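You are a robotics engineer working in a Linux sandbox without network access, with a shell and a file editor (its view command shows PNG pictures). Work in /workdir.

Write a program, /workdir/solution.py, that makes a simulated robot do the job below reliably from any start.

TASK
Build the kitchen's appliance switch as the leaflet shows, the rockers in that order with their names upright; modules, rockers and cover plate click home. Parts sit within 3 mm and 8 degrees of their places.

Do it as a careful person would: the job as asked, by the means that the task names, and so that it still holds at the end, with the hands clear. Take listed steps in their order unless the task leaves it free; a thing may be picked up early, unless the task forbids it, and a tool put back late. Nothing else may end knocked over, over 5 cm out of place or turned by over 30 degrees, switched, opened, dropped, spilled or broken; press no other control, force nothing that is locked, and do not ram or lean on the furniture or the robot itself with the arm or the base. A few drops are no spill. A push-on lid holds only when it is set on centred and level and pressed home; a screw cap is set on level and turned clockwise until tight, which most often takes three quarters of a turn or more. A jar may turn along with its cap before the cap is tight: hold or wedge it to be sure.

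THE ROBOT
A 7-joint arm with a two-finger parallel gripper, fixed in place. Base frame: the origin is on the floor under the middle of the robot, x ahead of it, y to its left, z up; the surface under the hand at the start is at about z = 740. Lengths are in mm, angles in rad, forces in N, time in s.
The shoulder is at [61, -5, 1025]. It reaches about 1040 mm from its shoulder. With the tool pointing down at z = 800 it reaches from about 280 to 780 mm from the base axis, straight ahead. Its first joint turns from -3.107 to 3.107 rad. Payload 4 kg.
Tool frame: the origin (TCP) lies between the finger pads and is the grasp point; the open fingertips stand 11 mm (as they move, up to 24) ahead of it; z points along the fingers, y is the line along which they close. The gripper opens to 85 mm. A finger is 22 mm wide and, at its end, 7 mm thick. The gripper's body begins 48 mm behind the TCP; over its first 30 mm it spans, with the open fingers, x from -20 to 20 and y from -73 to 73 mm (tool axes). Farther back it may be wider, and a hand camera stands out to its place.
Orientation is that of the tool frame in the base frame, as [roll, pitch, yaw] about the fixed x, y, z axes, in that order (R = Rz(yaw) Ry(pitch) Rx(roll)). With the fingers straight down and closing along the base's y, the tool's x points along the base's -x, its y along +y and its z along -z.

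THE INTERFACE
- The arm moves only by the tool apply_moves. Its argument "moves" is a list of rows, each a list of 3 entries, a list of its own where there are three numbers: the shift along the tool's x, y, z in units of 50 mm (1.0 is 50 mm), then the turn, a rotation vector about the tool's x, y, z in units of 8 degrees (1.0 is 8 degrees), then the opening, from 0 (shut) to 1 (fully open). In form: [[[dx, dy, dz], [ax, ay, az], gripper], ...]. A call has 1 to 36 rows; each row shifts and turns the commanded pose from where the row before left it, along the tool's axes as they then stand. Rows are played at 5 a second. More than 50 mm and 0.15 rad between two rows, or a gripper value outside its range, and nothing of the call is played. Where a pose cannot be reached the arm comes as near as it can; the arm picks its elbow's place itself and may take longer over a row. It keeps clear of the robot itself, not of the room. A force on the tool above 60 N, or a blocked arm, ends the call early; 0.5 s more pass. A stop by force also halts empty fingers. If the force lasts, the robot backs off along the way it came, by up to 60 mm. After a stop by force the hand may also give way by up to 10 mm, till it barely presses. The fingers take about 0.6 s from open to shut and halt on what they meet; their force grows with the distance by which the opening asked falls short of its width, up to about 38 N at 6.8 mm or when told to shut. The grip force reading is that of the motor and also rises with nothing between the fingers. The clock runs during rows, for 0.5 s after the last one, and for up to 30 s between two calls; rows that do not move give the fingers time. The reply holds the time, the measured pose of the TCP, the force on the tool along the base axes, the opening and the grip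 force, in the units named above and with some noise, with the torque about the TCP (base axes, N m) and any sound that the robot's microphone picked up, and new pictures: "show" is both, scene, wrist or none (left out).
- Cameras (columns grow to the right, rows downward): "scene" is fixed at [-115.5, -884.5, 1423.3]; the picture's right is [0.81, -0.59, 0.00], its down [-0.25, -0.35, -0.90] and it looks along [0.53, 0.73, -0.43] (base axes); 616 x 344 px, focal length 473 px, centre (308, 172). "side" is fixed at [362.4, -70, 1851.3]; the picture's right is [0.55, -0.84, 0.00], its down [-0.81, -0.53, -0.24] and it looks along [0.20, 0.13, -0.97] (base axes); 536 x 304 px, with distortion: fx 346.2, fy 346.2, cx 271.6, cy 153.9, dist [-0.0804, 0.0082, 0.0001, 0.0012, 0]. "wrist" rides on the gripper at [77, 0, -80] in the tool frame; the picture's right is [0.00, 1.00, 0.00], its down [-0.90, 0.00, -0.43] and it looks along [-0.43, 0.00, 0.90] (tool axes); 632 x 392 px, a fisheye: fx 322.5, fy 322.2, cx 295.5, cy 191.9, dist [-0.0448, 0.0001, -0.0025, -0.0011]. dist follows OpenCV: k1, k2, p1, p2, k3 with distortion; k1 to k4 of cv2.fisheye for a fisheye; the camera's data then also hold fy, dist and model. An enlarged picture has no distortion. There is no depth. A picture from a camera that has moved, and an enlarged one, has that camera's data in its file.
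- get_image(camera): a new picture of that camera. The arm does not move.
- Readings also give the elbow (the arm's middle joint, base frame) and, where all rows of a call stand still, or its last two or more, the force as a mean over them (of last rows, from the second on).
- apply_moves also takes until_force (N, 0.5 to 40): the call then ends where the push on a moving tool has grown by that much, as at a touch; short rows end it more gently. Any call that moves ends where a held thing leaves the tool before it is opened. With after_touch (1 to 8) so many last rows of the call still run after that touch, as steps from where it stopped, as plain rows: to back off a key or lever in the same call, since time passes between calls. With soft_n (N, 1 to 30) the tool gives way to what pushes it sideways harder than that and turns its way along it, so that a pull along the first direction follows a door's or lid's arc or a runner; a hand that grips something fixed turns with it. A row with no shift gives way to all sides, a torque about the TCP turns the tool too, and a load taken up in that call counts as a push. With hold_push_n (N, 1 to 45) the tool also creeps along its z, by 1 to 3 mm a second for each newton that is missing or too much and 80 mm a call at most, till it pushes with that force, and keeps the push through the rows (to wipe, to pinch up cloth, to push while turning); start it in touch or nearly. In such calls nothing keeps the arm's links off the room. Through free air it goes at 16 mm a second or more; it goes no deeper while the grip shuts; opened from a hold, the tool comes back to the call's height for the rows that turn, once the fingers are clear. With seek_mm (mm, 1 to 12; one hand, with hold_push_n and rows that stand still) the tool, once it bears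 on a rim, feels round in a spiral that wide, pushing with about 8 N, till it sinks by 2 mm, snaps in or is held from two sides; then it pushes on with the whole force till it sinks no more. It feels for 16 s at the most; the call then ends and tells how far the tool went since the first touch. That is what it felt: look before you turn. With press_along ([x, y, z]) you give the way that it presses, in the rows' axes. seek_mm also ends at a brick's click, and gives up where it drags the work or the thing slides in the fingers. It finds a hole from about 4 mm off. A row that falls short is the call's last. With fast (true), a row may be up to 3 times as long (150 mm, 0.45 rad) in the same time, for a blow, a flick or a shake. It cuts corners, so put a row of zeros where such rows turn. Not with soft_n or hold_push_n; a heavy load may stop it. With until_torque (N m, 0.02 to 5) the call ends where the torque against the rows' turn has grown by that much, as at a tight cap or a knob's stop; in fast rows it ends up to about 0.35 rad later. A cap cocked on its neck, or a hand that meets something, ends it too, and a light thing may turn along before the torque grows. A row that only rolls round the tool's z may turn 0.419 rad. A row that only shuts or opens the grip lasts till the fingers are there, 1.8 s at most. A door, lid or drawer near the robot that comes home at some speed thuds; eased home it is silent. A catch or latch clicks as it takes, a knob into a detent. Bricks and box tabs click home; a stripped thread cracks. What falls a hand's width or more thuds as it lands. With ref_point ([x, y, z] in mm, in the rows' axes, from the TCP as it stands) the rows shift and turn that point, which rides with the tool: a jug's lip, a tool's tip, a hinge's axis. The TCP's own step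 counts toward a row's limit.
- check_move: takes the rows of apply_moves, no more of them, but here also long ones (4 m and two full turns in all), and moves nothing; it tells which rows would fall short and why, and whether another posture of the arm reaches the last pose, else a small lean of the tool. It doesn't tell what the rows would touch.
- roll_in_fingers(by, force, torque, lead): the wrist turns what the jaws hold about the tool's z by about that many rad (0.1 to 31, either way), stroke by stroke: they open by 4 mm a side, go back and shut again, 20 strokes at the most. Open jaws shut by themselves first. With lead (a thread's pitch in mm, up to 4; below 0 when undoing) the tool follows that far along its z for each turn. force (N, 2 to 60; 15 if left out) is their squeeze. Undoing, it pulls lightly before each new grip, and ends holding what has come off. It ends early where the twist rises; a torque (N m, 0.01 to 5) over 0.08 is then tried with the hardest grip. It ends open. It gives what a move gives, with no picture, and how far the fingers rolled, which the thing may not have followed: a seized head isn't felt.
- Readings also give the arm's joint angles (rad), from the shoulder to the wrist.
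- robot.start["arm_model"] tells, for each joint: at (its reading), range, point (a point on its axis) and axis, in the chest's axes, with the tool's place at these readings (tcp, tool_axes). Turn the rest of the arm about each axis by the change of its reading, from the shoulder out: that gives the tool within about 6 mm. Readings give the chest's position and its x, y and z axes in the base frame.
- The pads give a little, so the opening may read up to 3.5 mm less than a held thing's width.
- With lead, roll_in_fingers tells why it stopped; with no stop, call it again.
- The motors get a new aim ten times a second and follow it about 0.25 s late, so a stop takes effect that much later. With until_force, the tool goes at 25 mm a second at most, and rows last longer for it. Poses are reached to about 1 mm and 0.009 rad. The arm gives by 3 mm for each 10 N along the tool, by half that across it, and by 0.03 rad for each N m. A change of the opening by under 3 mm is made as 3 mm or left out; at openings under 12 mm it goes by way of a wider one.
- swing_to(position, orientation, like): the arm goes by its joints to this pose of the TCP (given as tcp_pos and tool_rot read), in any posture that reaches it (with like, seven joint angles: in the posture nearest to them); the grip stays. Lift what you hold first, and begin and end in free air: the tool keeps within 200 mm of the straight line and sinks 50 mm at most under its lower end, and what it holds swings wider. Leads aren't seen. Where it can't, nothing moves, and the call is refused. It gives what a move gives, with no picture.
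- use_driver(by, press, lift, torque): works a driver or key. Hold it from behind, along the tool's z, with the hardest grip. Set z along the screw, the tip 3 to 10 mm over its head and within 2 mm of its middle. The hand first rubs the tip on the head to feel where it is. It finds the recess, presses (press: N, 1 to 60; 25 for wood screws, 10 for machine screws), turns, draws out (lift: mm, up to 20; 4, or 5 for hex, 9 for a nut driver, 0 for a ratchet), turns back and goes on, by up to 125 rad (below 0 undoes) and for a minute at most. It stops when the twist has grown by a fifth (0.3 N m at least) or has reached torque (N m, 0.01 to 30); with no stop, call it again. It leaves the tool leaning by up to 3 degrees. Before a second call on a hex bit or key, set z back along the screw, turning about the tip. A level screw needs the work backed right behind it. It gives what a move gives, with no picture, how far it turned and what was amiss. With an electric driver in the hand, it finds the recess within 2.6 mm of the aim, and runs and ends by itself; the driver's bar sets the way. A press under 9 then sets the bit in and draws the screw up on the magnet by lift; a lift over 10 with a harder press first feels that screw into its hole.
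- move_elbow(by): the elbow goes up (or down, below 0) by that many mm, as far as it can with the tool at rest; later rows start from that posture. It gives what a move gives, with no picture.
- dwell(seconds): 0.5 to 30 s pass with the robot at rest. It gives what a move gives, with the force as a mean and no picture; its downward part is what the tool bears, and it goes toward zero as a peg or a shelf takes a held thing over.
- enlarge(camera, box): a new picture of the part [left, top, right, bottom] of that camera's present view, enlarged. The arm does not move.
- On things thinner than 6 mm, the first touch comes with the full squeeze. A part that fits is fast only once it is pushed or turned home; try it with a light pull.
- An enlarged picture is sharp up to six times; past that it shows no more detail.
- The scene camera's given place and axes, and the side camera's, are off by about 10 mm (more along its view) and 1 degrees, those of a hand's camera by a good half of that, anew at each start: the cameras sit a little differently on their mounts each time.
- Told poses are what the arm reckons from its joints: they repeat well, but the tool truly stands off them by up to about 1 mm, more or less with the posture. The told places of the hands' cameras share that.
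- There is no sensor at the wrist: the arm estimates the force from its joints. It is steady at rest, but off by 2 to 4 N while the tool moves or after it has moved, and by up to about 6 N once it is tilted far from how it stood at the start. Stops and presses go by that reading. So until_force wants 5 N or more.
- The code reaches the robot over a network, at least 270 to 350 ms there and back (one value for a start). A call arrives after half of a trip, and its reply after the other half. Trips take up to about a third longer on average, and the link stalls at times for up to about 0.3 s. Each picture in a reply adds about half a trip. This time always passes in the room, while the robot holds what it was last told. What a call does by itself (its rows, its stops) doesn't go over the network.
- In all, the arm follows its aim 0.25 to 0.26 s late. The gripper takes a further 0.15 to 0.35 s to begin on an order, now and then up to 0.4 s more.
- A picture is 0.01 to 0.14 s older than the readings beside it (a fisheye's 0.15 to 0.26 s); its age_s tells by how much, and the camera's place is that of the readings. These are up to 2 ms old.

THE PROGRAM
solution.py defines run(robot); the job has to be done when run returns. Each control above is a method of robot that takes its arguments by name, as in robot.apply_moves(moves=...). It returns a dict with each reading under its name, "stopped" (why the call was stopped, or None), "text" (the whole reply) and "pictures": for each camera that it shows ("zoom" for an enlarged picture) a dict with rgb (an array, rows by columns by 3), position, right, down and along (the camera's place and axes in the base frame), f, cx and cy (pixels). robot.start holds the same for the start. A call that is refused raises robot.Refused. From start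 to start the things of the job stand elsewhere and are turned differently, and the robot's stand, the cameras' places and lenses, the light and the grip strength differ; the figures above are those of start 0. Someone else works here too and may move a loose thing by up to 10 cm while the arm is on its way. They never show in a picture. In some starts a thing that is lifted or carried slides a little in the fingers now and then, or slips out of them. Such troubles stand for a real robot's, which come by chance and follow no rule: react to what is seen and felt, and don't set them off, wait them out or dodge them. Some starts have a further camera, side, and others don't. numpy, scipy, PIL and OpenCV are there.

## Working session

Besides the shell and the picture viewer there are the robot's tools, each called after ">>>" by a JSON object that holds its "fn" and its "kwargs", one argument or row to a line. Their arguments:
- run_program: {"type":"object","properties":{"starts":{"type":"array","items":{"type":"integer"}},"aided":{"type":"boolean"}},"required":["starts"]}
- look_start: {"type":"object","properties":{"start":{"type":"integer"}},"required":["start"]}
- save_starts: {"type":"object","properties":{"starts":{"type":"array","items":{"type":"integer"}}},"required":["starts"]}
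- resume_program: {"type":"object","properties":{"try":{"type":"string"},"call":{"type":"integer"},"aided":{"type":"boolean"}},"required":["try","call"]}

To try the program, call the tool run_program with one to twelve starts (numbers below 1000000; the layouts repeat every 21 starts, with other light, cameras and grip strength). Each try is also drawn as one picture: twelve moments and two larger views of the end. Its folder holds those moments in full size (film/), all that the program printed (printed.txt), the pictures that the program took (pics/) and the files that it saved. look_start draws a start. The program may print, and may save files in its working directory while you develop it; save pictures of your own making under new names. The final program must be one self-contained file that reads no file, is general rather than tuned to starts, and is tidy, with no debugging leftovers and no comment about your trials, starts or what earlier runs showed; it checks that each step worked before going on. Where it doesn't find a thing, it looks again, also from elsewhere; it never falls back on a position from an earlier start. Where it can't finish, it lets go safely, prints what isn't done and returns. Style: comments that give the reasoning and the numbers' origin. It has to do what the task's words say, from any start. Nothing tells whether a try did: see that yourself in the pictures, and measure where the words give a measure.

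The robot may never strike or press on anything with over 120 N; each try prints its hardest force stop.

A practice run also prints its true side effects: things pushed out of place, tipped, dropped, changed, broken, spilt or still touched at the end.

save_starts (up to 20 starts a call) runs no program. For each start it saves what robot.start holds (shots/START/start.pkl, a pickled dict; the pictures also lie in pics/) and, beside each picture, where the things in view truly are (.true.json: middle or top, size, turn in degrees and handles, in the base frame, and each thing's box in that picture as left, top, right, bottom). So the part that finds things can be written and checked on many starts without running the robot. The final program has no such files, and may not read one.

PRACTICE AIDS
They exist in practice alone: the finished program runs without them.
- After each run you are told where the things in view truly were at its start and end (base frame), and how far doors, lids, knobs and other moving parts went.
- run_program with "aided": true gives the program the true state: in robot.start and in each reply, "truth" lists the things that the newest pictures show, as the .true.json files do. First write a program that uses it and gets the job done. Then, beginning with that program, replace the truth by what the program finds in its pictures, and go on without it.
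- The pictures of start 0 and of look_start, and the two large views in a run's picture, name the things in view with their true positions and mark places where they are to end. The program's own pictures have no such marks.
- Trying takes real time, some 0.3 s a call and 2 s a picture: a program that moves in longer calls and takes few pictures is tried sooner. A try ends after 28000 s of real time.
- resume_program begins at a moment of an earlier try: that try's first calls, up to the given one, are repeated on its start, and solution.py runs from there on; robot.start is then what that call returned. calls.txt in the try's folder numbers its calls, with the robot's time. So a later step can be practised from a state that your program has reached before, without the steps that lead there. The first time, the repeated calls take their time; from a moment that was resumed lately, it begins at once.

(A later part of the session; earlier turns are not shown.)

```bash
cd /workdir && cat dev/src/10_base.py dev/src/20_shapes.py
```

```text
"""Build the five-gang appliance switch that the leaflet shows.

The hand camera finds every part by fitting its known outline to enlarged
pictures. A part that lies on its side, or too far out for a hand that points
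straight down, is first set upright on a free spot. Each part is then taken
from above, measured again in the fingers over its seat, set in and pressed
until it snaps. Lengths are in mm, angles in rad, forces in N; a pose is a
4 x 4 matrix in the robot's base frame unless its name says otherwise.
"""
import itertools
from contextlib import suppress
from functools import cached_property

import cv2
import numpy as np
from scipy import ndimage
from scipy.optimize import least_squares, linear_sum_assignment
from scipy.spatial import ConvexHull
from scipy.spatial.transform import Rotation

DEG = np.pi / 180
X, Y, Z = np.eye(3)


class Trouble(Exception):
    """A step did not work; the caller may look again and try otherwise."""


# ---------------------------------------------------------------- geometry

def pose(rotation=np.eye(3), position=(0, 0, 0)):
    matrix = np.eye(4)
    matrix[:3, :3], matrix[:3, 3] = rotation, position
    return matrix


def shift(*position):
    return pose(position=np.ravel(position))


def turn(vector):
    return pose(Rotation.from_rotvec(vector).as_matrix())


def nudge(step):
    """The pose of a six-vector: a shift, then a rotation vector."""
    return shift(step[:3]) @ turn(step[3:])


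def inverse(matrix):
    return pose(matrix[:3, :3].T, -matrix[:3, :3].T @ matrix[:3, 3])


def carry(matrix, points):
    return np.asarray(points) @ matrix[:3, :3].T + matrix[:3, 3]


def difference(a, b):
    """The six-vector that leads from pose a to pose b, in a's axes."""
    step = inverse(a) @ b
    return np.r_[step[:3, 3], Rotation.from_matrix(step[:3, :3]).as_rotvec()]


def length(vectors):
    return np.linalg.norm(vectors, axis=-1)


def unit(vectors):
    return vectors / np.maximum(length(vectors), 1e-9)[..., None]


def wrap(angle):
    return (angle + np.pi) % (2 * np.pi) - np.pi


def heading(vector):
    return np.arctan2(vector[1], vector[0])


def swing(a, b):
    """The shortest rotation vector that takes unit vector a to unit vector b."""
    axis = np.cross(a, b)
    if length(axis) < 1e-9 and a @ b < 0:
        return np.pi * unit(np.cross(a, a[[1, 2, 0]] + [0.1, 0, 0]))
    return unit(axis) * np.arctan2(length(axis), a @ b)


def ring(half_x, half_y, z, x=0.0, y=0.0):
    """The corners of a level rectangle."""
    return np.array([[x + i * half_x, y + j * half_y, z]
                     for i, j in ((-1, -1), (1, -1), (1, 1), (-1, 1))], float)


def block(x0, x1, y0, y1, z0, z1):
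    return np.array(list(itertools.product((x0, x1), (y0, y1), (z0, z1))), float)


# ---------------------------------------------------------------- the things

def wires(*rings):
    """The edges round each ring of corners, and from each ring to the next."""
    rings = np.array(rings)
    around = np.stack([rings, np.roll(rings, -1, 1)], 2).reshape(-1, 2, 3)
    across = np.stack([rings[:-1], rings[1:]], 2).reshape(-1, 2, 3)
    return np.vstack([around, across])


def circle(radius, x, z):
    angles = np.arange(12) * 30 * DEG
    return wires(np.c_[x + radius * np.cos(angles), radius * np.sin(angles), np.full(12, z)])


def walls(outer_x, outer_y, inner_x, inner_y, z0, z1):
    """Four blocks round a rectangular opening."""
    half = [block(-outer_x, outer_x, inner_y, outer_y, z0, z1),
            block(inner_x, outer_x, -outer_y, outer_y, z0, z1)]
    return half + [corners * [-1, -1, 1] for corners in half]


def faces(corners):
    """The planes (outward normal, offset) that bound a convex solid."""
    return np.unique(ConvexHull(corners).equations.round(6), axis=0)


def hidden(points, eye, solids, depth=1.0):
    """Whether a solid lies on the line from the eye, up to `depth` times the way to each point."""
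    result = np.zeros(points.shape[:-1], bool)
    for planes in solids:
        # The solid counts as 0.1 mm smaller, so that it does not hide its own edges.
        height = eye @ planes[:, :3].T + planes[:, 3] + 0.1
        climb = (points - eye) @ planes[:, :3].T
        share = -height / np.where(np.abs(climb) < 1e-9, 1e-9, climb)
        result |= np.where(climb < -1e-9, share, 0).max(-1) < np.where(climb >= -1e-9, share, depth).min(-1)
    return result


class Shape:
    """A rigid thing: convex solids, the edges that a picture may show, and how to hold it.

    A grip is (middle, closing axis, width, half size of the faces that the pads meet).
    A mark tells front from back: a point on it and a plain point to either side.
    """

    def __init__(self, name, solids, edges, grips=(), mark=None):
        self.name, self.solids, self.grips, self.mark = name, solids, grips, mark
        self.planes = [faces(corners) for corners in solids]
        self.corners = np.vstack(solids)
        low, high = self.corners.min(0), self.corners.max(0)
        self.middle, self.radius = (low + high) / 2, length(high - low) / 2
        self.edges = edges = np.vstack(edges)
        spans = edges[:, 1] - edges[:, 0]
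        self.step = 1.3 + self.radius / 25      # between edge points, and between the places of a search
        counts = np.ceil(length(spans) / self.step).astype(int)
        self.points = np.vstack([edge[0] + np.outer((np.arange(count) + 0.5) / count, span)
                                 for edge, span, count in zip(edges, spans, counts)])
        self.directions = np.repeat(unit(spans), counts, 0)
        # Points in and closely round the thing: there a picture shows either it or the table.
        rim = 4 + self.radius / 10
        self.cloud = np.random.default_rng(0).uniform(low - rim, high + rim, (250, 3))
        # A loose part may lie on any side, upright first; the long ones do not stand on end.
        sides = [side for side in (-Z, Z, X, -X, Y, -Y) if abs(side @ (high - low)) < 60] if grips else [-Z]
        self.rests = [self.rest(side) for side in sides]

    def rest(self, side):
        """The pose of the thing as it lies with that side on the plane z = 0, over the origin."""
        planes = faces(self.corners - self.middle)
        lowest = planes[np.argmax(planes[:, :3] @ side / -planes[:, 3])]
        return shift(0, 0, -lowest[3]) @ turn(swing(lowest[:3], -Z)) @ shift(-self.middle)

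    def joined(self, part, offset):
        """This shape with a part mounted on it."""
        return Shape(self.name, self.solids + [carry(offset, corners) for corners in part.solids],
                     [self.edges, carry(offset, part.edges)])


# The kit's sizes, measured from close pictures. x runs along the row of five
# and y away from the reader; a part's origin is in the face that it is seated on.
PITCH = 25.0
WINDOWS = PITCH * np.arange(-2, 3)
ARROW = np.array([[0, -45, -40], [15, -33, -40], [-15, -33, -40]], float)

BOX = Shape(        # with its board; the origin is in the middle of the box's top
    "box",
    [block(-115, 115, -50, 50, -52, -40), block(-78, -72, -3, 3, 0, 7), block(72, 78, -3, 3, 0, 7),
     *walls(88, 29, 66, 23, -40, 0)],
    [wires(ring(115, 50, -52), ring(115, 50, -40)), wires(ring(88, 29, -40), ring(88, 29, 0)),
     wires(ring(66, 23, -40), ring(66, 23, 0)), wires(ARROW), circle(3, -75, 0), circle(3, 75, 0)],
    mark=np.array([[0, -39, -40], [-22, -39, -40], [22, -39, -40]], float))

FRAME = Shape(
    "frame",
    walls(84, 25, 60.8, 18.3, 0, 8) + [block(x + 10.8, x + 14.2, -19, 19, 0, 7.5) for x in WINDOWS[:4]],
    [wires(ring(84, 25, 0), ring(84, 25, 8)), circle(3.6, -75, 8), circle(3.6, 75, 8)]
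    + [wires(ring(*size, x)) for x in WINDOWS for size in ((11.8, 19.3, 8), (10.8, 18.3, 7), (10.8, 18.3, 0))],
    [((0, 0, 4), Y, 50.0, (84, 0, 4)), ((0, 0, 4), X, 28.4, (0, 18, 4))])

FLANGE = [ring(12, 21, 0), ring(12, 21, 8)]
BODY = [ring(10.5, 18, 0), ring(10.5, 18, -25.4), ring(8.9, 16.4, -27)]
NUB = [ring(6, 10, 8), ring(6, 10, 11.8), ring(4.8, 8.8, 13)]
MODULE = Shape(
    "module",
    [np.vstack(rings) for rings in (FLANGE, BODY, NUB)],
    [wires(*rings) for rings in (FLANGE, BODY, NUB)],
    [((0, 0, 4), Y, 42.0, (12, 0, 4)), ((0, 0, 4), X, 24.0, (0, 21, 4)), ((0, 0, -7), Z, 40.0, (5, 9, 0))])

CAP = [ring(11.5, 15, 0), ring(11.5, 15, 11), ring(10.5, 14, 12)]
NAME_BAR = ring(6, 1.5, 12, y=9)
ROCKER = Shape(
    "rocker",
    [np.vstack(CAP)],
    [wires(*CAP), wires(NAME_BAR), wires(ring(6.3, 10.3, 0))],
    [((0, 0, 6), Y, 30.0, (11, 0, 6)), ((0, 0, 6), X, 23.0, (0, 15, 6)), ((0, 0, 6), Z, 12.0, (10, 14, 0))],
    mark=np.array([[0, 9, 12], [-8.3, 9, 12], [8.3, 9, 12]]))

COVER = Shape(
    "cover",
    walls(88, 29, 62.5, 16, 17, 20) + walls(88, 29, 85, 26, 0, 17),
    [wires(ring(88, 29, 0), ring(88, 29, 20)), wires(ring(62.5, 16, 20)), wires(ring(85, 26, 0))],
    [((0, 0, 10), Y, 58.0, (88, 0, 10)), ((75, 0, 15), X, 25.5, (0, 16, 5)), ((-75, 0, 15), X, 25.5, (0, 16, 5))])

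# An A3 sheet that leans back on its foot plate; the origin is under the middle of its lower edge.
SHEET = shift(0, 0, 8) @ turn(60 * DEG * X)
PAGE = carry(SHEET, ring(210, 148.5, 0, y=148.5))
LEAFLET = Shape("leaflet", [np.vstack([PAGE, PAGE + [0, 4, 0], block(-210, 210, 0, 193, 0, 0)])], [wires(PAGE)])
# On the sheet: the middle of the row of rockers in the view 'from above', and its pitch.
PANEL, PANEL_PITCH = np.array([126.0, 62.0, 0.0]), 15.0


def fingertip(gap):
    """How far the tips stand ahead of the TCP: the fingers swing on links of 57 mm."""
    return np.sqrt(57.15 ** 2 - (gap / 2 - 5.6) ** 2) - 32.75


def finger_solids(gap):
    """What hides things from the hand camera: pads, their backs and the links, in tool axes."""
    tip, face = fingertip(gap), gap / 2
    half = [block(-11.5, 11.5, face - 0.3, face + 8, tip - 40, tip + 0.5),
            block(-9, 9, face + 6, face + 17, tip - 45, tip - 4),
            np.vstack([block(-16, 16, face - 2, face + 30, tip - 60, tip - 42), block(-20, 20, 5, 74, -95, -85)])]
    return half + [corners * [1, -1, 1] for corners in half]


class Thing:
    """Something on the bench or in the fingers."""

    def __init__(self, shape, place, name=None, fallen=False):
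        self.shape, self.place, self.name = shape, place, name or shape.name
        self.loose = bool(shape.grips)
        self.fallen = fallen    # it does not lie flat on the bench, but on or against something

    @property
    def middle(self):
        return carry(self.place, self.shape.middle)

    @property
    def up(self):
        """The upward direction in the thing's own axes."""
        return self.place[2, :3]

    @property
    def rest(self):
        """That rest of its shape which is nearest to how it lies."""
        return max(self.shape.rests, key=lambda rest: rest[2, :3] @ self.up)

    @property
    def solids(self):
        return [carry(self.place, corners) for corners in self.shape.solids]

    def distance(self, points):
        """How far these points are from the thing, at least."""
        local = carry(inverse(self.place), points)
        result = length(local - self.shape.middle) - self.shape.radius
        near = result < 100
        exact = np.min([(local[near] @ planes[:, :3].T + planes[:, 3]).max(-1) for planes in self.shape.planes], 0)
        result[near] = np.maximum(result[near], exact)
        return result
```

```bash
cd /workdir && cat dev/src/30_view.py
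```

```text
# ---------------------------------------------------------------- pictures

ANY_WAY = [10, 10, 10, 0.1, 0.1, 0.2]      # how far a thing that need not lie flat may be from a guess


def sample(image, pixels):
    """The image's values at these places, blended between pixels; zero outside."""
    flat = pixels.reshape(-1, pixels.shape[-2], 2).astype(np.float32)
    values = cv2.remap(image, flat, None, cv2.INTER_LINEAR)
    return values.reshape(pixels.shape[:-1] + image.shape[2:])


def blur(image, sigma):
    return cv2.GaussianBlur(image, (0, 0), sigma)


def square(reach, step, across=X, along=Y):
    """A grid of offsets in a plane."""
    marks = np.arange(-round(reach / step), round(reach / step) + 1) * step
    return np.array([i * across + j * along for i in marks for j in marks])


def flat_spread(height, tilt=None):
    """How far a thing that lies on a plane may be from a guess: anywhere along it, hardly off it."""
    tilt = tilt or 0.003 + 0.002 * height
    return [10, 10, height, tilt, tilt, 0.2]


def distinct(scored, count, angle):
    """The first so many poses of a list of (score, pose) that are turned from each other by this angle."""
    chosen = []
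    for _, place in scored:
        if all(np.trace(place[:3, :3].T @ other[:3, :3]) < 1 + 2 * np.cos(angle) for other in chosen):
            chosen.append(place)
        if len(chosen) == count:
            break
    return chosen


class View:
    """A picture from the hand camera, plain (fisheye) or enlarged, and what blocks its sight."""

    def __init__(self, picture, mount, tool, gap):
        axes = Rotation.from_matrix(np.array([picture[key] for key in ("right", "down", "along")]).T)
        self.told = pose(axes.as_matrix(), picture["position"])
        self.camera = self.told @ mount
        self.eye = self.camera[:3, 3]
        self.focal = np.array([picture["f"], picture.get("fy", picture["f"])])
        self.centre = np.array([picture["cx"], picture["cy"]]) - 0.5
        self.bend = np.r_[1, picture["dist"]] if picture.get("model") == "fisheye" else None
        self.rgb = np.asarray(picture["rgb"], np.float32)
        self.size = np.array(self.rgb.shape[1::-1])
        # A camera's grain grows with the root of the brightness, so in the root it is even.
        self.root = blur(np.sqrt(self.rgb + 4), 1.0)
        self.slopes = [cv2.Sobel(self.root, cv2.CV_32F, i, 1 - i, scale=1 / 8) for i in (1, 0)]
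        self.grain = float(np.median(length(np.dstack(self.slopes))))
        self.fingers = [carry(tool, corners) for corners in finger_solids(gap)]
        self.screens = list(self.fingers)

    def project(self, points):
        local = carry(inverse(self.camera), points)
        if self.bend is None:
            return local[..., :2] / np.maximum(local[..., 2:], 1) * self.focal + self.centre
        angle = np.minimum(np.arctan2(length(local[..., :2]), local[..., 2]), 1.4)
        radius = angle * np.polyval(self.bend[::-1], angle ** 2)
        return unit(local[..., :2]) * radius[..., None] * self.focal + self.centre

    def ground(self, pixels, z):
        """Where the rays of these pixels meet the level z."""
        flat = (np.asarray(pixels, float) - self.centre) / self.focal
        if self.bend is not None:
            angles = np.linspace(0, 1.4, 200)
            angle = np.interp(length(flat), angles * np.polyval(self.bend[::-1], angles ** 2), angles)
            flat = unit(flat) * np.tan(angle)[..., None]
        rays = np.insert(flat, 2, 1, -1) @ self.camera[:3, :3].T
        return self.eye + rays * ((z - self.eye[2]) / np.minimum(rays[..., 2], -1e-3))[..., None]

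    @property
    def pixels(self):
        return np.stack(np.meshgrid(*map(np.arange, self.size)), -1)

    def borrow(self, other, image, z):
        """An image that belongs to another view, as it would look in this one if all lay at the level z."""
        return sample(image, other.project(self.ground(self.pixels, z)))

    def changes(self, earlier, z):
        """For each pixel, from -1 where it looks as in an earlier view from this pose to 1 where it does not."""
        then = self.borrow(earlier, earlier.root, z)
        then *= np.median(self.root / np.maximum(then, 1), (0, 1))      # the exposure may differ
        # The two poses may differ by 1 mm, so a pixel may look like any of its neighbours.
        near = np.ones((5, 5), np.uint8)
        excess = np.maximum(self.root - cv2.dilate(then, near), cv2.erode(then, near) - self.root).max(-1)
        return np.clip((excess - 0.5) / 0.3, -1, np.where(cv2.erode(then, near).min(-1) > 1, self.foreign, -1))

    def scale(self, point):
        """Pixels for each mm, at this point."""
        return self.focal[0] / length(point - self.eye)

    def holds(self, points, margin=4):
        """Whether these points are inside the picture; a fisheye's ends 58 degrees off its axis."""
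        pixels = self.project(points)
        return (((pixels > margin) & (pixels < self.size - 1 - margin)).all(-1)
                & (unit(points - self.eye) @ self.camera[:3, 2] > np.cos(58 * DEG)))

    def shows(self, points):
        return self.holds(points) & ~hidden(points, self.eye, [faces(corners) for corners in self.screens])

    def paint(self, solids):
        """The mask of the pixels that these solids cover."""
        mask = np.zeros(self.rgb.shape[:2], np.uint8)
        for corners in solids:
            # A fisheye bends straight edges, so points along them are projected too.
            points = np.linspace(corners[:, None], corners[None], 7).reshape(-1, 3)
            points = points[unit(points - self.eye) @ self.camera[:3, 2] > 0.2]
            if len(points) > 2:
                cv2.fillConvexPoly(mask, cv2.convexHull(self.project(points).round().astype(np.int32)), 1)
        return mask > 0

    @cached_property
    def foreign(self):
        """For each pixel, from -1 where it shows the bench's green top to 1 where it does not.

        Hue tells more than brightness, which shadows change. Sunlight tints the
        top in patches, so each pixel is compared with the green ones round it.
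        """
        logs = np.log(blur(self.rgb, 0.8 if self.bend is not None else 2.5) + 3)
        look = np.dstack([logs[..., 1] - logs[..., 0], logs[..., 1] - logs[..., 2], logs[..., 1] / 7])
        green = (look[..., 0] > 0) & (look[..., 1] > 0.1) & (look[..., 0] + look[..., 1] > 0.25)
        if green.mean() < 0.02:
            return np.ones(green.shape, np.float32)
        usual = np.median(look[green], 0)
        odd = length(look - usual) / 2
        for _ in range(3):
            weight = (green & (odd < 0.1)).astype(np.float32)[..., None]
            wide = blur(cv2.resize(np.dstack([(look - usual) * weight, weight]), None, fx=1 / 8, fy=1 / 8,
                                   interpolation=cv2.INTER_AREA), 3 if self.bend is not None else 10)
            odd = length(look - usual - cv2.resize(wide[..., :3] / (wide[..., 3:] + 0.02), tuple(self.size)))
        return np.clip((odd - 0.14) / 0.05, -1, 1).astype(np.float32)

    def outline(self, shape, place, others=True):
        """The shape's edge points that are in sight, their pixels, and the edges' normals there."""
        points = carry(place, shape.points)
        seen = ~hidden(shape.points, carry(inverse(place), self.eye), shape.planes)
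        if others:
            seen &= self.shows(points)
        pixels = self.project(points[seen])
        along = unit(self.project(carry(place, shape.points + 0.1 * shape.directions)[seen]) - pixels)
        return points[seen], pixels, along[:, ::-1] * [1, -1]

    def ridges(self, pixels, normals, reach):
        """Where picture edges cross each normal, in pixels from its point, and how clearly (0 to 1)."""
        steps = np.arange(-reach - 2, reach + 3.0)
        spots = pixels[:, None] + steps[:, None] * normals[:, None]
        along = normals[:, None, ::-1] * [1, -1]
        profile = sum(sample(self.root, spots + aside * along) for aside in (-3, -1.5, 0, 1.5, 3)) / 5
        slope = length(profile[:, 2:] - profile[:, :-2]) / 2
        before, here, after = slope[:, :-2], slope[:, 1:-1], slope[:, 2:]
        peak = (here > before) & (here >= after)
        offsets = steps[2:-2] + 0.5 * peak * (before - after) / np.minimum(before - 2 * here + after, -1e-6)
        return offsets, peak * here ** 3 / (here ** 3 + (2 * self.grain) ** 3)

    def contrast(self, shape, place, offsets=np.zeros((1, 3))):
        """How well the shape parts 'not table' from 'table' (1 at best), for each shift of it."""
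        inside = hidden(shape.cloud, carry(inverse(place), self.eye), shape.planes, 9.0)
        values = sample(self.clear_foreign, self.project(carry(place, shape.cloud) + offsets[:, None]))
        return (values[:, inside].mean(1) - values[:, ~inside].mean(1)) / 2

    def marked(self, shape, place):
        """From 0.3 if the shape's mark stands out where it should, to -0.3 if it does so at the other end."""
        if shape.mark is None:
            return 0.0
        evidence = []
        for points in (shape.mark, shape.mark * [-1, -1, 1]):
            mark, left, right = sample(self.root, self.project(carry(place, points)))
            seen = self.shows(carry(place, points)) & ~hidden(points, carry(inverse(place), self.eye), shape.planes)
            evidence.append(np.clip(min(length(mark - left), length(mark - right)) / 2, 0, 1) - 0.5 if seen.all() else 0)
        return 0.4 * evidence[0] - 0.2 * evidence[1]

    @cached_property
    def clear_foreign(self):
        return self.foreign * ~self.paint(self.screens)

    def search(self, shape, places, offsets, step, on_table):
        """Score each place at each offset (a grid `step` mm wide); the best score and pose for each place."""
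        sx, sy = self.slopes
        sigma = max(1.0, 0.4 * step * self.scale(carry(places[0], shape.middle)))
        # The doubled angle of the picture's slope tells an edge's direction, whichever side is brighter.
        tensor = blur(np.dstack([(sx * sx - sy * sy).sum(2), 2 * (sx * sy).sum(2), (sx * sx + sy * sy).sum(2)]), sigma)
        field = tensor[..., :2] / (tensor[..., 2:] + (2 * self.grain) ** 2) * ~self.paint(self.screens)[..., None]
        results = []
        for place in places:
            points, _, normals = self.outline(shape, place, others=False)
            doubled = np.c_[normals[:, 0] ** 2 - normals[:, 1] ** 2, 2 * normals[:, 0] * normals[:, 1]]
            scores = (sample(field, self.project(points[::2] + offsets[:, None])) * doubled[::2]).sum(2).mean(1)
            if on_table:
                scores += self.contrast(shape, place, offsets)
            results.append((scores.max(), shift(offsets[scores.argmax()]) @ place))
        return sorted(results, key=lambda result: -result[0])

    def search_all_round(self, shape, point):
        """The pose of a thing near this point that may be tilted in any way, and its share of edge points that fit.

        Round each rest many poses are scored coarsely; the best are shaken, less and less, and scored more finely.
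        """
        random, ray, fits = np.random.default_rng(0), unit(point - self.eye), []
        for rest in shape.rests:
            places = [shift(point) @ turn(random.normal(0, [0.35, 0.35, 0])) @ turn(random.uniform(0, 2 * np.pi) * Z)
                      @ pose(rest[:3, :3]) @ shift(-shape.middle) for _ in range(400)]
            for step, shake in zip(np.geomspace(shape.radius / 6, shape.step / 2, 4), (0.15, 0.08, 0.04, 0)):
                best = distinct(self.search(shape, places, square(2 * step, step), step, True), 5, 0.25)
                places = best + [shift(carry(place, shape.middle) + ray * random.normal(0, 120 * shake))
                                 @ turn(random.normal(0, shake, 3)) @ pose(place[:3, :3]) @ shift(-shape.middle)
                                 for place in best for _ in range(30)]
            fits += [self.fit(shape, place, ANY_WAY, reach=1.5 * shape.step) for place in best]
        # Seen edge-on, a flat part would fit any straight line; so the more points fit, the better.
        merits = [(share - 0.6 + (self.contrast(shape, place)[0] + self.marked(shape, place)) / 2) * np.sqrt(count)
                  for place, share, count in fits]
        return fits[np.argmax(merits)][:2]

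    def fit(self, shape, guess, spread, axes=np.eye(3), reach=4.0):
        """Draw the shape's edges onto the picture's, from up to `reach` mm off.

        `spread` is how far the guess may be off (three shifts, three turns, along `axes`).
        Gives the pose, the share of the edge points in sight that lie on an edge, and their number.
        """
        anchor = pose(axes, carry(guess, shape.middle))
        local, step, place = inverse(anchor) @ guess, np.zeros(6), guess
        probes = np.array([0.01] * 3 + [1e-4] * 3)
        # Edges are found to a pixel or so, and the parts' own are rounded by a few tenths of a mm.
        widest, finest = np.maximum([2, 1.2], np.array([reach / 2, 0.25]) * self.scale(anchor[:3, 3]))
        for width in np.r_[np.geomspace(max(widest, finest), finest, 8), finest, finest]:
            points, pixels, normals = self.outline(shape, place)
            if len(points) < 20:
                return guess, 0.0, 0
            offsets, clearness = self.ridges(pixels, normals, int(2.5 * width) + 1)
            pull = clearness * np.exp(-0.5 * (offsets / width) ** 2)
            aim = (pull * offsets).sum(1) / (pull.sum(1) + 1e-9)
            # In a wide search whole edges err alike, so the guess must count for more there.
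            weight = np.minimum(pull.sum(1), 1) * finest / width ** 3
            own = carry(inverse(place), points)
            rates = np.array([((self.project(carry(anchor @ nudge(step + change) @ local, own)) - pixels)
                               * normals).sum(1) for change in np.diag(probes)]) / probes[:, None]
            step = step + np.linalg.solve((rates * weight) @ rates.T + np.diag(np.power(spread, -2.0)),
                                          (rates * weight) @ aim - step / np.square(spread))
            place = anchor @ nudge(step) @ local
        return place, float(pull.max(1).mean()), len(points)
```

```bash
cd /workdir && cat dev/src/40_arm.py dev/src/60_grasp.py
```

```text
# ---------------------------------------------------------------- the arm

DOWN = turn(np.pi * X)      # fingers straight down, the camera toward +x
HAND_LENGTH = 310           # from the wrist's centre to the TCP, by the arm's model
# The arm swings its elbow aside when a wrist joint comes within about 0.3 rad
# of its end or the upper arm stands upright, it is slow and soft when stretched,
# and a wrist that straightens may flip over; so plans keep inside this.
JOINT_LOW = np.array([-2.7, 0.15, -2.7, 0.22, -1.85, 0.24, -2.65])
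JOINT_HIGH = np.array([2.7, 1.9, 2.7, 2.33, 1.85, 1.82, 2.65])
SLACK = 0.06        # on a path, which does not end in quite the posture that was planned for its goal
ROW_MM, ROW_RAD = 45.0, 0.14    # a little under the limits of one row


def hand_spheres(gap):
    """Spheres (x, y, z, radius in tool axes) that cover fingers, links, body and camera."""
    tip, face = fingertip(gap), gap / 2
    half = [(x, face + 3.75, tip - back, 4.0) for x in (-7, 0, 7) for back in (4, 13, 23, 33)]
    half += [(0, face + 8, tip - 13, 7.5), (0, face + 9, tip - 27, 8.5), (0, face + 14, tip - 41, 12)]
    # The outer link runs from the finger's heel to a knuckle that swings forward as the fingers shut.
    heel, knuckle = np.array([face + 25.7, tip - 51]), np.array([57.5 + gap / 16, -63.5 - gap / 3.6])
    half += [(x, *spot, 10.5) for x in (-6, 6) for spot in np.linspace(heel, knuckle, 4)]
    half += [(x, *spot, 11) for x in (-12, 12) for spot in np.linspace([face + 8, tip - 45], [13, -77], 4)]
    half += [(0, 42, -82, 20), (0, 12, -92, 38), (55, 22, -140, 29)]
    middle = [(0, 0, -125, 47), (0, 0, -165, 51), (84, 0, -96, 26), (-42, 0, -100, 33)]
    half = np.array(half, float)
    return np.vstack([half, half * [1, -1, 1, 1], middle])


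class Chain:
    """The arm's kinematics, for many postures at once."""

    def __init__(self, start):
        model = start["arm_model"]
        chest = pose(np.array(start["chest axes"]).T, start["chest position"])
        self.zero = np.array(model["at"])
        self.points = carry(chest, model["point"])
        self.axes = unit(np.array(model["axis"]) @ chest[:3, :3].T)
        self.cross = np.array([np.cross(np.eye(3), axis) for axis in self.axes])
        axes = Rotation.from_matrix(np.array(model["tool_axes"]).T).as_matrix()
        self.tool = chest @ pose(axes, model["tcp"])
        self.hub = self.points[0] * [1, 1, 0]       # on the floor, under the first joint

    def forward(self, joints):
        """The tool's poses, and each joint's point and axis."""
        moved = np.tile(np.eye(4), (len(joints), 1, 1))
        link = moved.copy()
        points, axes = np.empty((2, len(joints), 7, 3))
        for i, (point, cross) in enumerate(zip(self.points, self.cross)):
            points[:, i] = moved[:, :3, :3] @ point + moved[:, :3, 3]
            axes[:, i] = moved[:, :3, :3] @ self.axes[i]
            angle = (joints[:, i] - self.zero[i])[:, None, None]
            link[:, :3, :3] = np.eye(3) + np.sin(angle) * cross + (1 - np.cos(angle)) * (cross @ cross)
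            link[:, :3, 3] = point - link[:, :3, :3] @ point
            moved = moved @ link
        return moved @ self.tool, points, axes

    def approach(self, joints, goals, rounds, free=np.ones(7)):
        """Move toward the goals by least joint motion, as the arm itself does.

        Gives the joints, their points, and whether each goal was met.
        """
        for i in range(rounds + 1):
            tools, points, axes = self.forward(joints)
            twist = Rotation.from_matrix(goals[:, :3, :3] @ tools[:, :3, :3].transpose(0, 2, 1))
            error = np.hstack([(goals[:, :3, 3] - tools[:, :3, 3]) / 1000, twist.as_rotvec()])
            if i == rounds:
                break
            lever = np.cross(axes, tools[:, None, :3, 3] - points) / 1000
            columns = np.concatenate([lever, axes], 2) * free[:, None]
            square = columns.transpose(0, 2, 1) @ columns + 2e-5 * np.eye(6)
            step = (columns @ np.linalg.solve(square, error[..., None]))[..., 0]
            joints = joints + step / np.maximum(1, np.abs(step).max(1, keepdims=True) / 0.35)
        return joints, points, (length(error[:, :3]) < 0.002) & (length(error[:, 3:]) < 0.01)

    def solve(self, goals, slack=0.0):
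        """Postures with the elbow on top for these tool poses, their points, and which are inside the limits."""
        wrist = goals[:, :3, 3] - HAND_LENGTH * goals[:, :3, 2] - self.hub
        bearing = np.arctan2(wrist[:, 1], wrist[:, 0])
        joints = np.tile([0, 0.8, 0, 1.2, 0, 1.0, 0], (len(goals), 1))
        joints[:, 0] = bearing
        joints[:, 6] = wrap(self.twists(goals) + heading((goals[:, :3, 3] - self.hub).T) - bearing)
        joints, points, met = self.approach(joints, goals, 16, np.array([1, 1, 0.3, 1, 1, 1, 1]))
        return joints, points, met & (self.excess(joints) < slack).all(1)

    @staticmethod
    def excess(joints):
        """How far each joint is outside the planning limits."""
        return np.maximum(JOINT_LOW - joints, joints - JOINT_HIGH)

    def twists(self, tools):
        return self.to_polar(tools)[:, 5]

    def to_polar(self, tools):
        """Radius, bearing, height, the tool's lean (a level rotation vector) and its twist.

        Lean and twist count from 'straight down, camera outward', where the last
        joint is at zero; a path that is straight in these numbers suits the arm.
        """
        offset = tools[:, :3, 3] - self.hub
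        bearing = heading(offset.T)
        local = Rotation.from_rotvec(np.outer(-bearing, Z)).as_matrix() @ tools[:, :3, :3]
        axis = np.cross(-Z, local[:, :, 2])
        lean = unit(axis) * np.arctan2(length(axis), -local[:, 2, 2])[:, None]
        upright = Rotation.from_rotvec(-lean).as_matrix() @ local
        return np.c_[length(offset[:, :2]), bearing, offset[:, 2], lean[:, :2], heading(upright[:, :, 0].T)]

    def from_polar(self, polar):
        radius, bearing, height, lean_x, lean_y, twist = np.atleast_2d(polar).T
        rotation = (Rotation.from_rotvec(np.outer(bearing, Z))
                    * Rotation.from_rotvec(np.c_[lean_x, lean_y, 0 * twist])
                    * Rotation.from_rotvec(np.outer(twist, Z)))
        tools = np.tile(np.eye(4), (len(radius), 1, 1))
        tools[:, :3, :3] = rotation.as_matrix() @ DOWN[:3, :3]
        tools[:, :3, 3] = self.hub + np.c_[radius * np.cos(bearing), radius * np.sin(bearing), height]
        return tools

    @staticmethod
    def spheres(points):
        """Centres of spheres along upper arm, forearm and wrist."""
        spans = [(1, 3, np.linspace(0.3, 1, 8)), (3, 5, np.linspace(0.15, 1, 7)), (5, 6, np.array([0.3, 0.6]))]
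        return np.concatenate([points[:, None, a] + (points[:, b] - points[:, a])[:, None] * share[:, None]
                               for a, b, share in spans], 1)


def line(a, b, step_mm=ROW_MM):
    """Poses on the straight way from a to b, one for each row."""
    step = difference(a, b)
    count = int(np.ceil(max(length(step[:3]) / step_mm, length(step[3:]) / ROW_RAD, 1e-6)))
    return [a @ nudge(step * (i + 1) / count) for i in range(count)]


def through(corners, poses):
    """Poses, one for each row, on straight legs between corners whose coordinates `poses` turns into tool poses."""
    path = []
    for here, there in zip(corners, corners[1:]):
        fine = poses(np.linspace(here, there, 9))
        steps = np.array([difference(a, b) for a, b in zip(fine, fine[1:])])
        count = int(np.ceil(8 * max(length(steps[:, :3]).max() / ROW_MM, length(steps[:, 3:]).max() / ROW_RAD) - 0.01))
        # Each later leg begins with a row at rest, or the lagging arm would cut the corner.
        if count:
            path += list(poses(np.linspace(here, there, count + 1)))[not path:]
    return path


class Arm:
    """Plays paths on the robot and keeps its latest readings."""

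    def __init__(self, robot):
        self.robot, self.chain = robot, Chain(robot.start)
        self.snapped = False
        self.note(robot.start)
        # Rows count from the commanded pose, which differs from the measured one under load.
        self.aim, self.opening = self.tool, 85.0

    def note(self, reply):
        self.tool = pose(Rotation.from_euler("xyz", reply["tool_rot"]).as_matrix(), reply["tcp_pos"])
        self.joints, self.gap = np.array(reply["joint angles"]), reply["finger_gap"]
        self.push = reply["ft_force"][2]
        self.snapped |= "snap" in str(reply.get("heard"))

    def order(self, control, **arguments):
        try:
            reply = control(**arguments)
        except self.robot.Refused as refusal:
            raise Trouble(f"the robot refused a move ({refusal})") from None
        self.note(reply)
        return reply["stopped"]

    def play(self, path, opening=None, **options):
        """Follow the poses, one a row; gives the reason if the robot stopped early."""
        if opening is not None:
            self.opening = float(np.clip(opening, 0, 85))
        steps = [difference(a, b) for a, b in zip([self.aim] + path, path)]
        rows = [[(step[:3] / 50).tolist(), (step[3:] / (8 * DEG)).tolist(), self.opening / 85] for step in steps]
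        for first in range(0, len(rows), 36):
            stopped = self.order(self.robot.apply_moves, moves=rows[first:first + 36], **options)
            if stopped:
                self.aim = self.tool
                return stopped
        self.aim = path[-1]
        return None

    def off(self, goal):
        return length(self.tool[:3, 3] - goal[:3, 3])

    def settle(self):
        """Pressing moves the commanded pose by an unknown amount; a free tool at rest shows where it is."""
        if self.off(self.aim) > 2.5:
            self.play([self.aim] * 3)       # a stretched arm is slow to come to rest
        if self.off(self.aim) > 2.5 and abs(self.push) < 8:
            self.aim = self.tool

    def follow(self, path, opening=None):
        """A move through free air."""
        stopped = self.play(path, opening)
        if not stopped:
            self.settle()
            if self.aim is not path[-1]:
                stopped = self.play(line(self.aim, path[-1]))
        if stopped or self.off(path[-1]) > 8:
            self.aim = self.tool
            raise Trouble(f"the arm did not get there ({stopped or 'out of reach'})")

    def go(self, goal):
        self.follow(line(self.aim, goal))

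    def grip(self, opening):
        self.play([self.aim], opening)

    def rise(self, height):
        self.play(line(self.aim, shift(0, 0, height) @ self.aim, 25))
        self.settle()

    def feel(self, goal, force=8, speed=25):
        """Go toward the goal until something resists; whether it did. The force reading wanders by 4 N."""
        return bool(self.play(line(self.aim, goal, speed / 5), until_force=force))

    def lift_elbow(self):
        """Plans count on an elbow on top of the arm, but it drifts aside over many moves."""
        points = self.chain.forward(self.joints[None])[1][0]
        aside = unit(np.cross(Z, points[5] - points[1])) @ (points[3] - points[1])
        if abs(aside) > 70:
            self.order(self.robot.move_elbow, by=200)

    def unwind(self, height):
        """From a posture that no path leads out of: go up to this height, and by the joints to a plain one."""
        self.rise(max(0, height - self.aim[2, 3]))
        plain = self.chain.from_polar([520, heading(self.tool[:3, 3] - self.chain.hub), height, 0, 0, 0])
        self.order(self.robot.swing_to, position=plain[0, :3, 3].tolist(), like=self.chain.solve(plain)[0][0].tolist(),
                   orientation=Rotation.from_matrix(plain[0, :3, :3]).as_euler("xyz").tolist())
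        self.aim = self.tool

    def ways(self, joints, start, goal):
        """Paths from start to goal. Low ones come first, so that a part which slips has not far to fall."""
        chain = self.chain
        a, b = chain.to_polar(np.array([start, goal]))
        a[5] = joints[6] + wrap(a[5] - joints[6])
        seeds = np.repeat([joints, chain.solve(goal[None])[0][0]], 2, 0)
        for lift in (None, 0, 40, 90, 160, 250, 340):
            corners = np.array([a, a, b, b])
            if lift is not None:
                corners[1:3, 2] = max(a[2], b[2]) + lift
            # A hand that leans far must change its lean as the arm draws in; then straight by the joints is best.
            postures, _, met = chain.approach(seeds, chain.from_polar(corners), 8)
            yield through(corners, chain.from_polar)
            if met.all():
                yield through(postures, lambda postures: chain.forward(postures)[0])
            for radius in (600, 480):
                corners[1:3, 0] = radius
                yield through(corners, chain.from_polar)

    def route(self, joints, start, goal, room):
        """A path from start to goal that the arm can follow with room to spare, or None.

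        `room` tells for tool poses and arm points how far they stay from everything.
        """
        for way in self.ways(joints, start, goal):
            if self.rehearse(joints, [start, *way, goal], room):
                return way + [goal]
        return None

    def rehearse(self, joints, path, room):
        """Whether all of this path is in reach and as free as its ends, up to 20 mm."""
        tools = np.array([a @ nudge(difference(a, b) * share) for a, b in zip(path, path[1:]) for share in (0, 0.5)]
                         + path[-1:])
        free = room(tools, None)
        if free.min() < min(20, free[0] - 2, free[-1] - 2):
            return False
        postures, skeletons, allowed = joints[None], [], np.maximum(self.chain.excess(joints), 0) + SLACK
        for tool in tools:
            postures, points, met = self.chain.approach(postures, tool[None], 3)
            if not met[0] or (self.chain.excess(postures) > allowed).any():
                return False
            skeletons.append(points[0])
        free = room(None, np.array(skeletons))
        return free.min() >= min(0, free[0] - 2)


# ---------------------------------------------------------------- grasps

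HOVER = 60.0        # over a grasp: clear of all parts, and the camera sees the part between the fingers
TIP_GAP = 1.5       # under the fingertips, for the arm's error of about 1 mm
# More than 62 degrees of lean would bring the gripper's body down on the bench.
LEANS = DEG * np.r_[0, np.outer([20, 35, 45, 50, 55, 58, 62], [1, -1]).ravel()]
SKEWS = DEG * np.outer([9, 18, 27, 36, 41, 45], [1, -1]).ravel()
PAD = np.array([[x, 0, -back] for x in range(-10, 11, 2) for back in range(1, 30, 2)], float)   # 4 mm2 each


class Grasp:
    """A way to take a part: the tool's pose in the part's axes, and the gaps shut and open.

    A skewed grasp meets the part's corners. That is firm enough to carry it,
    but it may or may not turn straight as the fingers close.
    """

    def __init__(self, tool, width, opening, skew, cost):
        self.tool, self.width, self.opening, self.skew, self.cost = tool, width, opening, skew, cost


def tip_corners(tool, width):
    return carry(tool, ring(11, width / 2 + 7, fingertip(width)))


def grasps(shape, up, later_up, leans=LEANS, skews=(0,), floor=None):
    """The grasps that keep the fingers over the bench while `up`, and then `later_up`, points upward.

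    With a floor, the fingertips keep over that height in the part instead.
    """
    found = []
    for rank, (middle, axis, width, half) in enumerate(shape.grips):
        if max(abs(axis @ up), abs(axis @ later_up)) > 0.15:
            continue
        level = unit(np.cross(up, axis))
        pad = PAD + fingertip(width) * Z
        for lean, side in itertools.product(leans, (1, -1)):
            along = np.cos(lean) * np.cross(level, axis) + np.sin(lean) * level
            if along @ later_up > -np.cos(64 * DEG):
                continue
            tool = pose(np.c_[np.cross(side * axis, along), side * axis, along],
                        middle - (fingertip(width) - 7) * along)

            def lifted(tool, way):
                ground = (shape.corners @ way).min() if floor is None else floor
                return shift(way * max(0, ground + TIP_GAP - (tip_corners(tool, width) @ way).min())) @ tool

            # Of a leaning pad only a corner meets a flat part; bring that corner to the grip's middle.
            tool = lifted(tool, up)
            points = carry(tool, pad) - middle
            low = np.abs(points @ up) < np.abs(up) @ half
            if not low.any():
                continue
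            tool = lifted(shift(-level * (points[low] @ level).mean()) @ tool, later_up)
            area = 4 * (np.abs(carry(tool, pad) - middle) <= np.add(half, axis)).all(1).sum()
            if area < 28:
                continue
            cost = np.arccos(min(-along @ up, -along @ later_up, 1)) + 0.4 * rank + 30 / area
            for skew in skews:
                skewed = shift(middle) @ turn(skew * up) @ shift(-np.array(middle)) @ tool
                span, across, points = width, skewed[:3, 1], shape.points - middle
                if skew:
                    between = points[np.abs(points @ np.cross(up, across)) < 14] @ across
                    span, skewed = np.ptp(between), shift(across * (between.max() + between.min()) / 2) @ skewed
                # The narrower opening is for a part that lies close to another.
                found += [Grasp(skewed, width, round(span + play), skew, cost + abs(skew) + extra)
                          for play, extra in ((14, 0), (7, 0.3)) if span + play < 85]
    return found


def seating_grasps(shape):
    """From straight above and across the row, with the fingertips over the face that is seated."""
    return [grasp for grasp in grasps(shape, Z, Z, leans=(0,), floor=0) if abs(grasp.tool[1, 1]) > 0.9]


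def column(tool):
    """Poses on the way down to this one."""
    return np.array([shift(0, 0, height) @ tool for height in (0, 10, 25, HOVER)])
```

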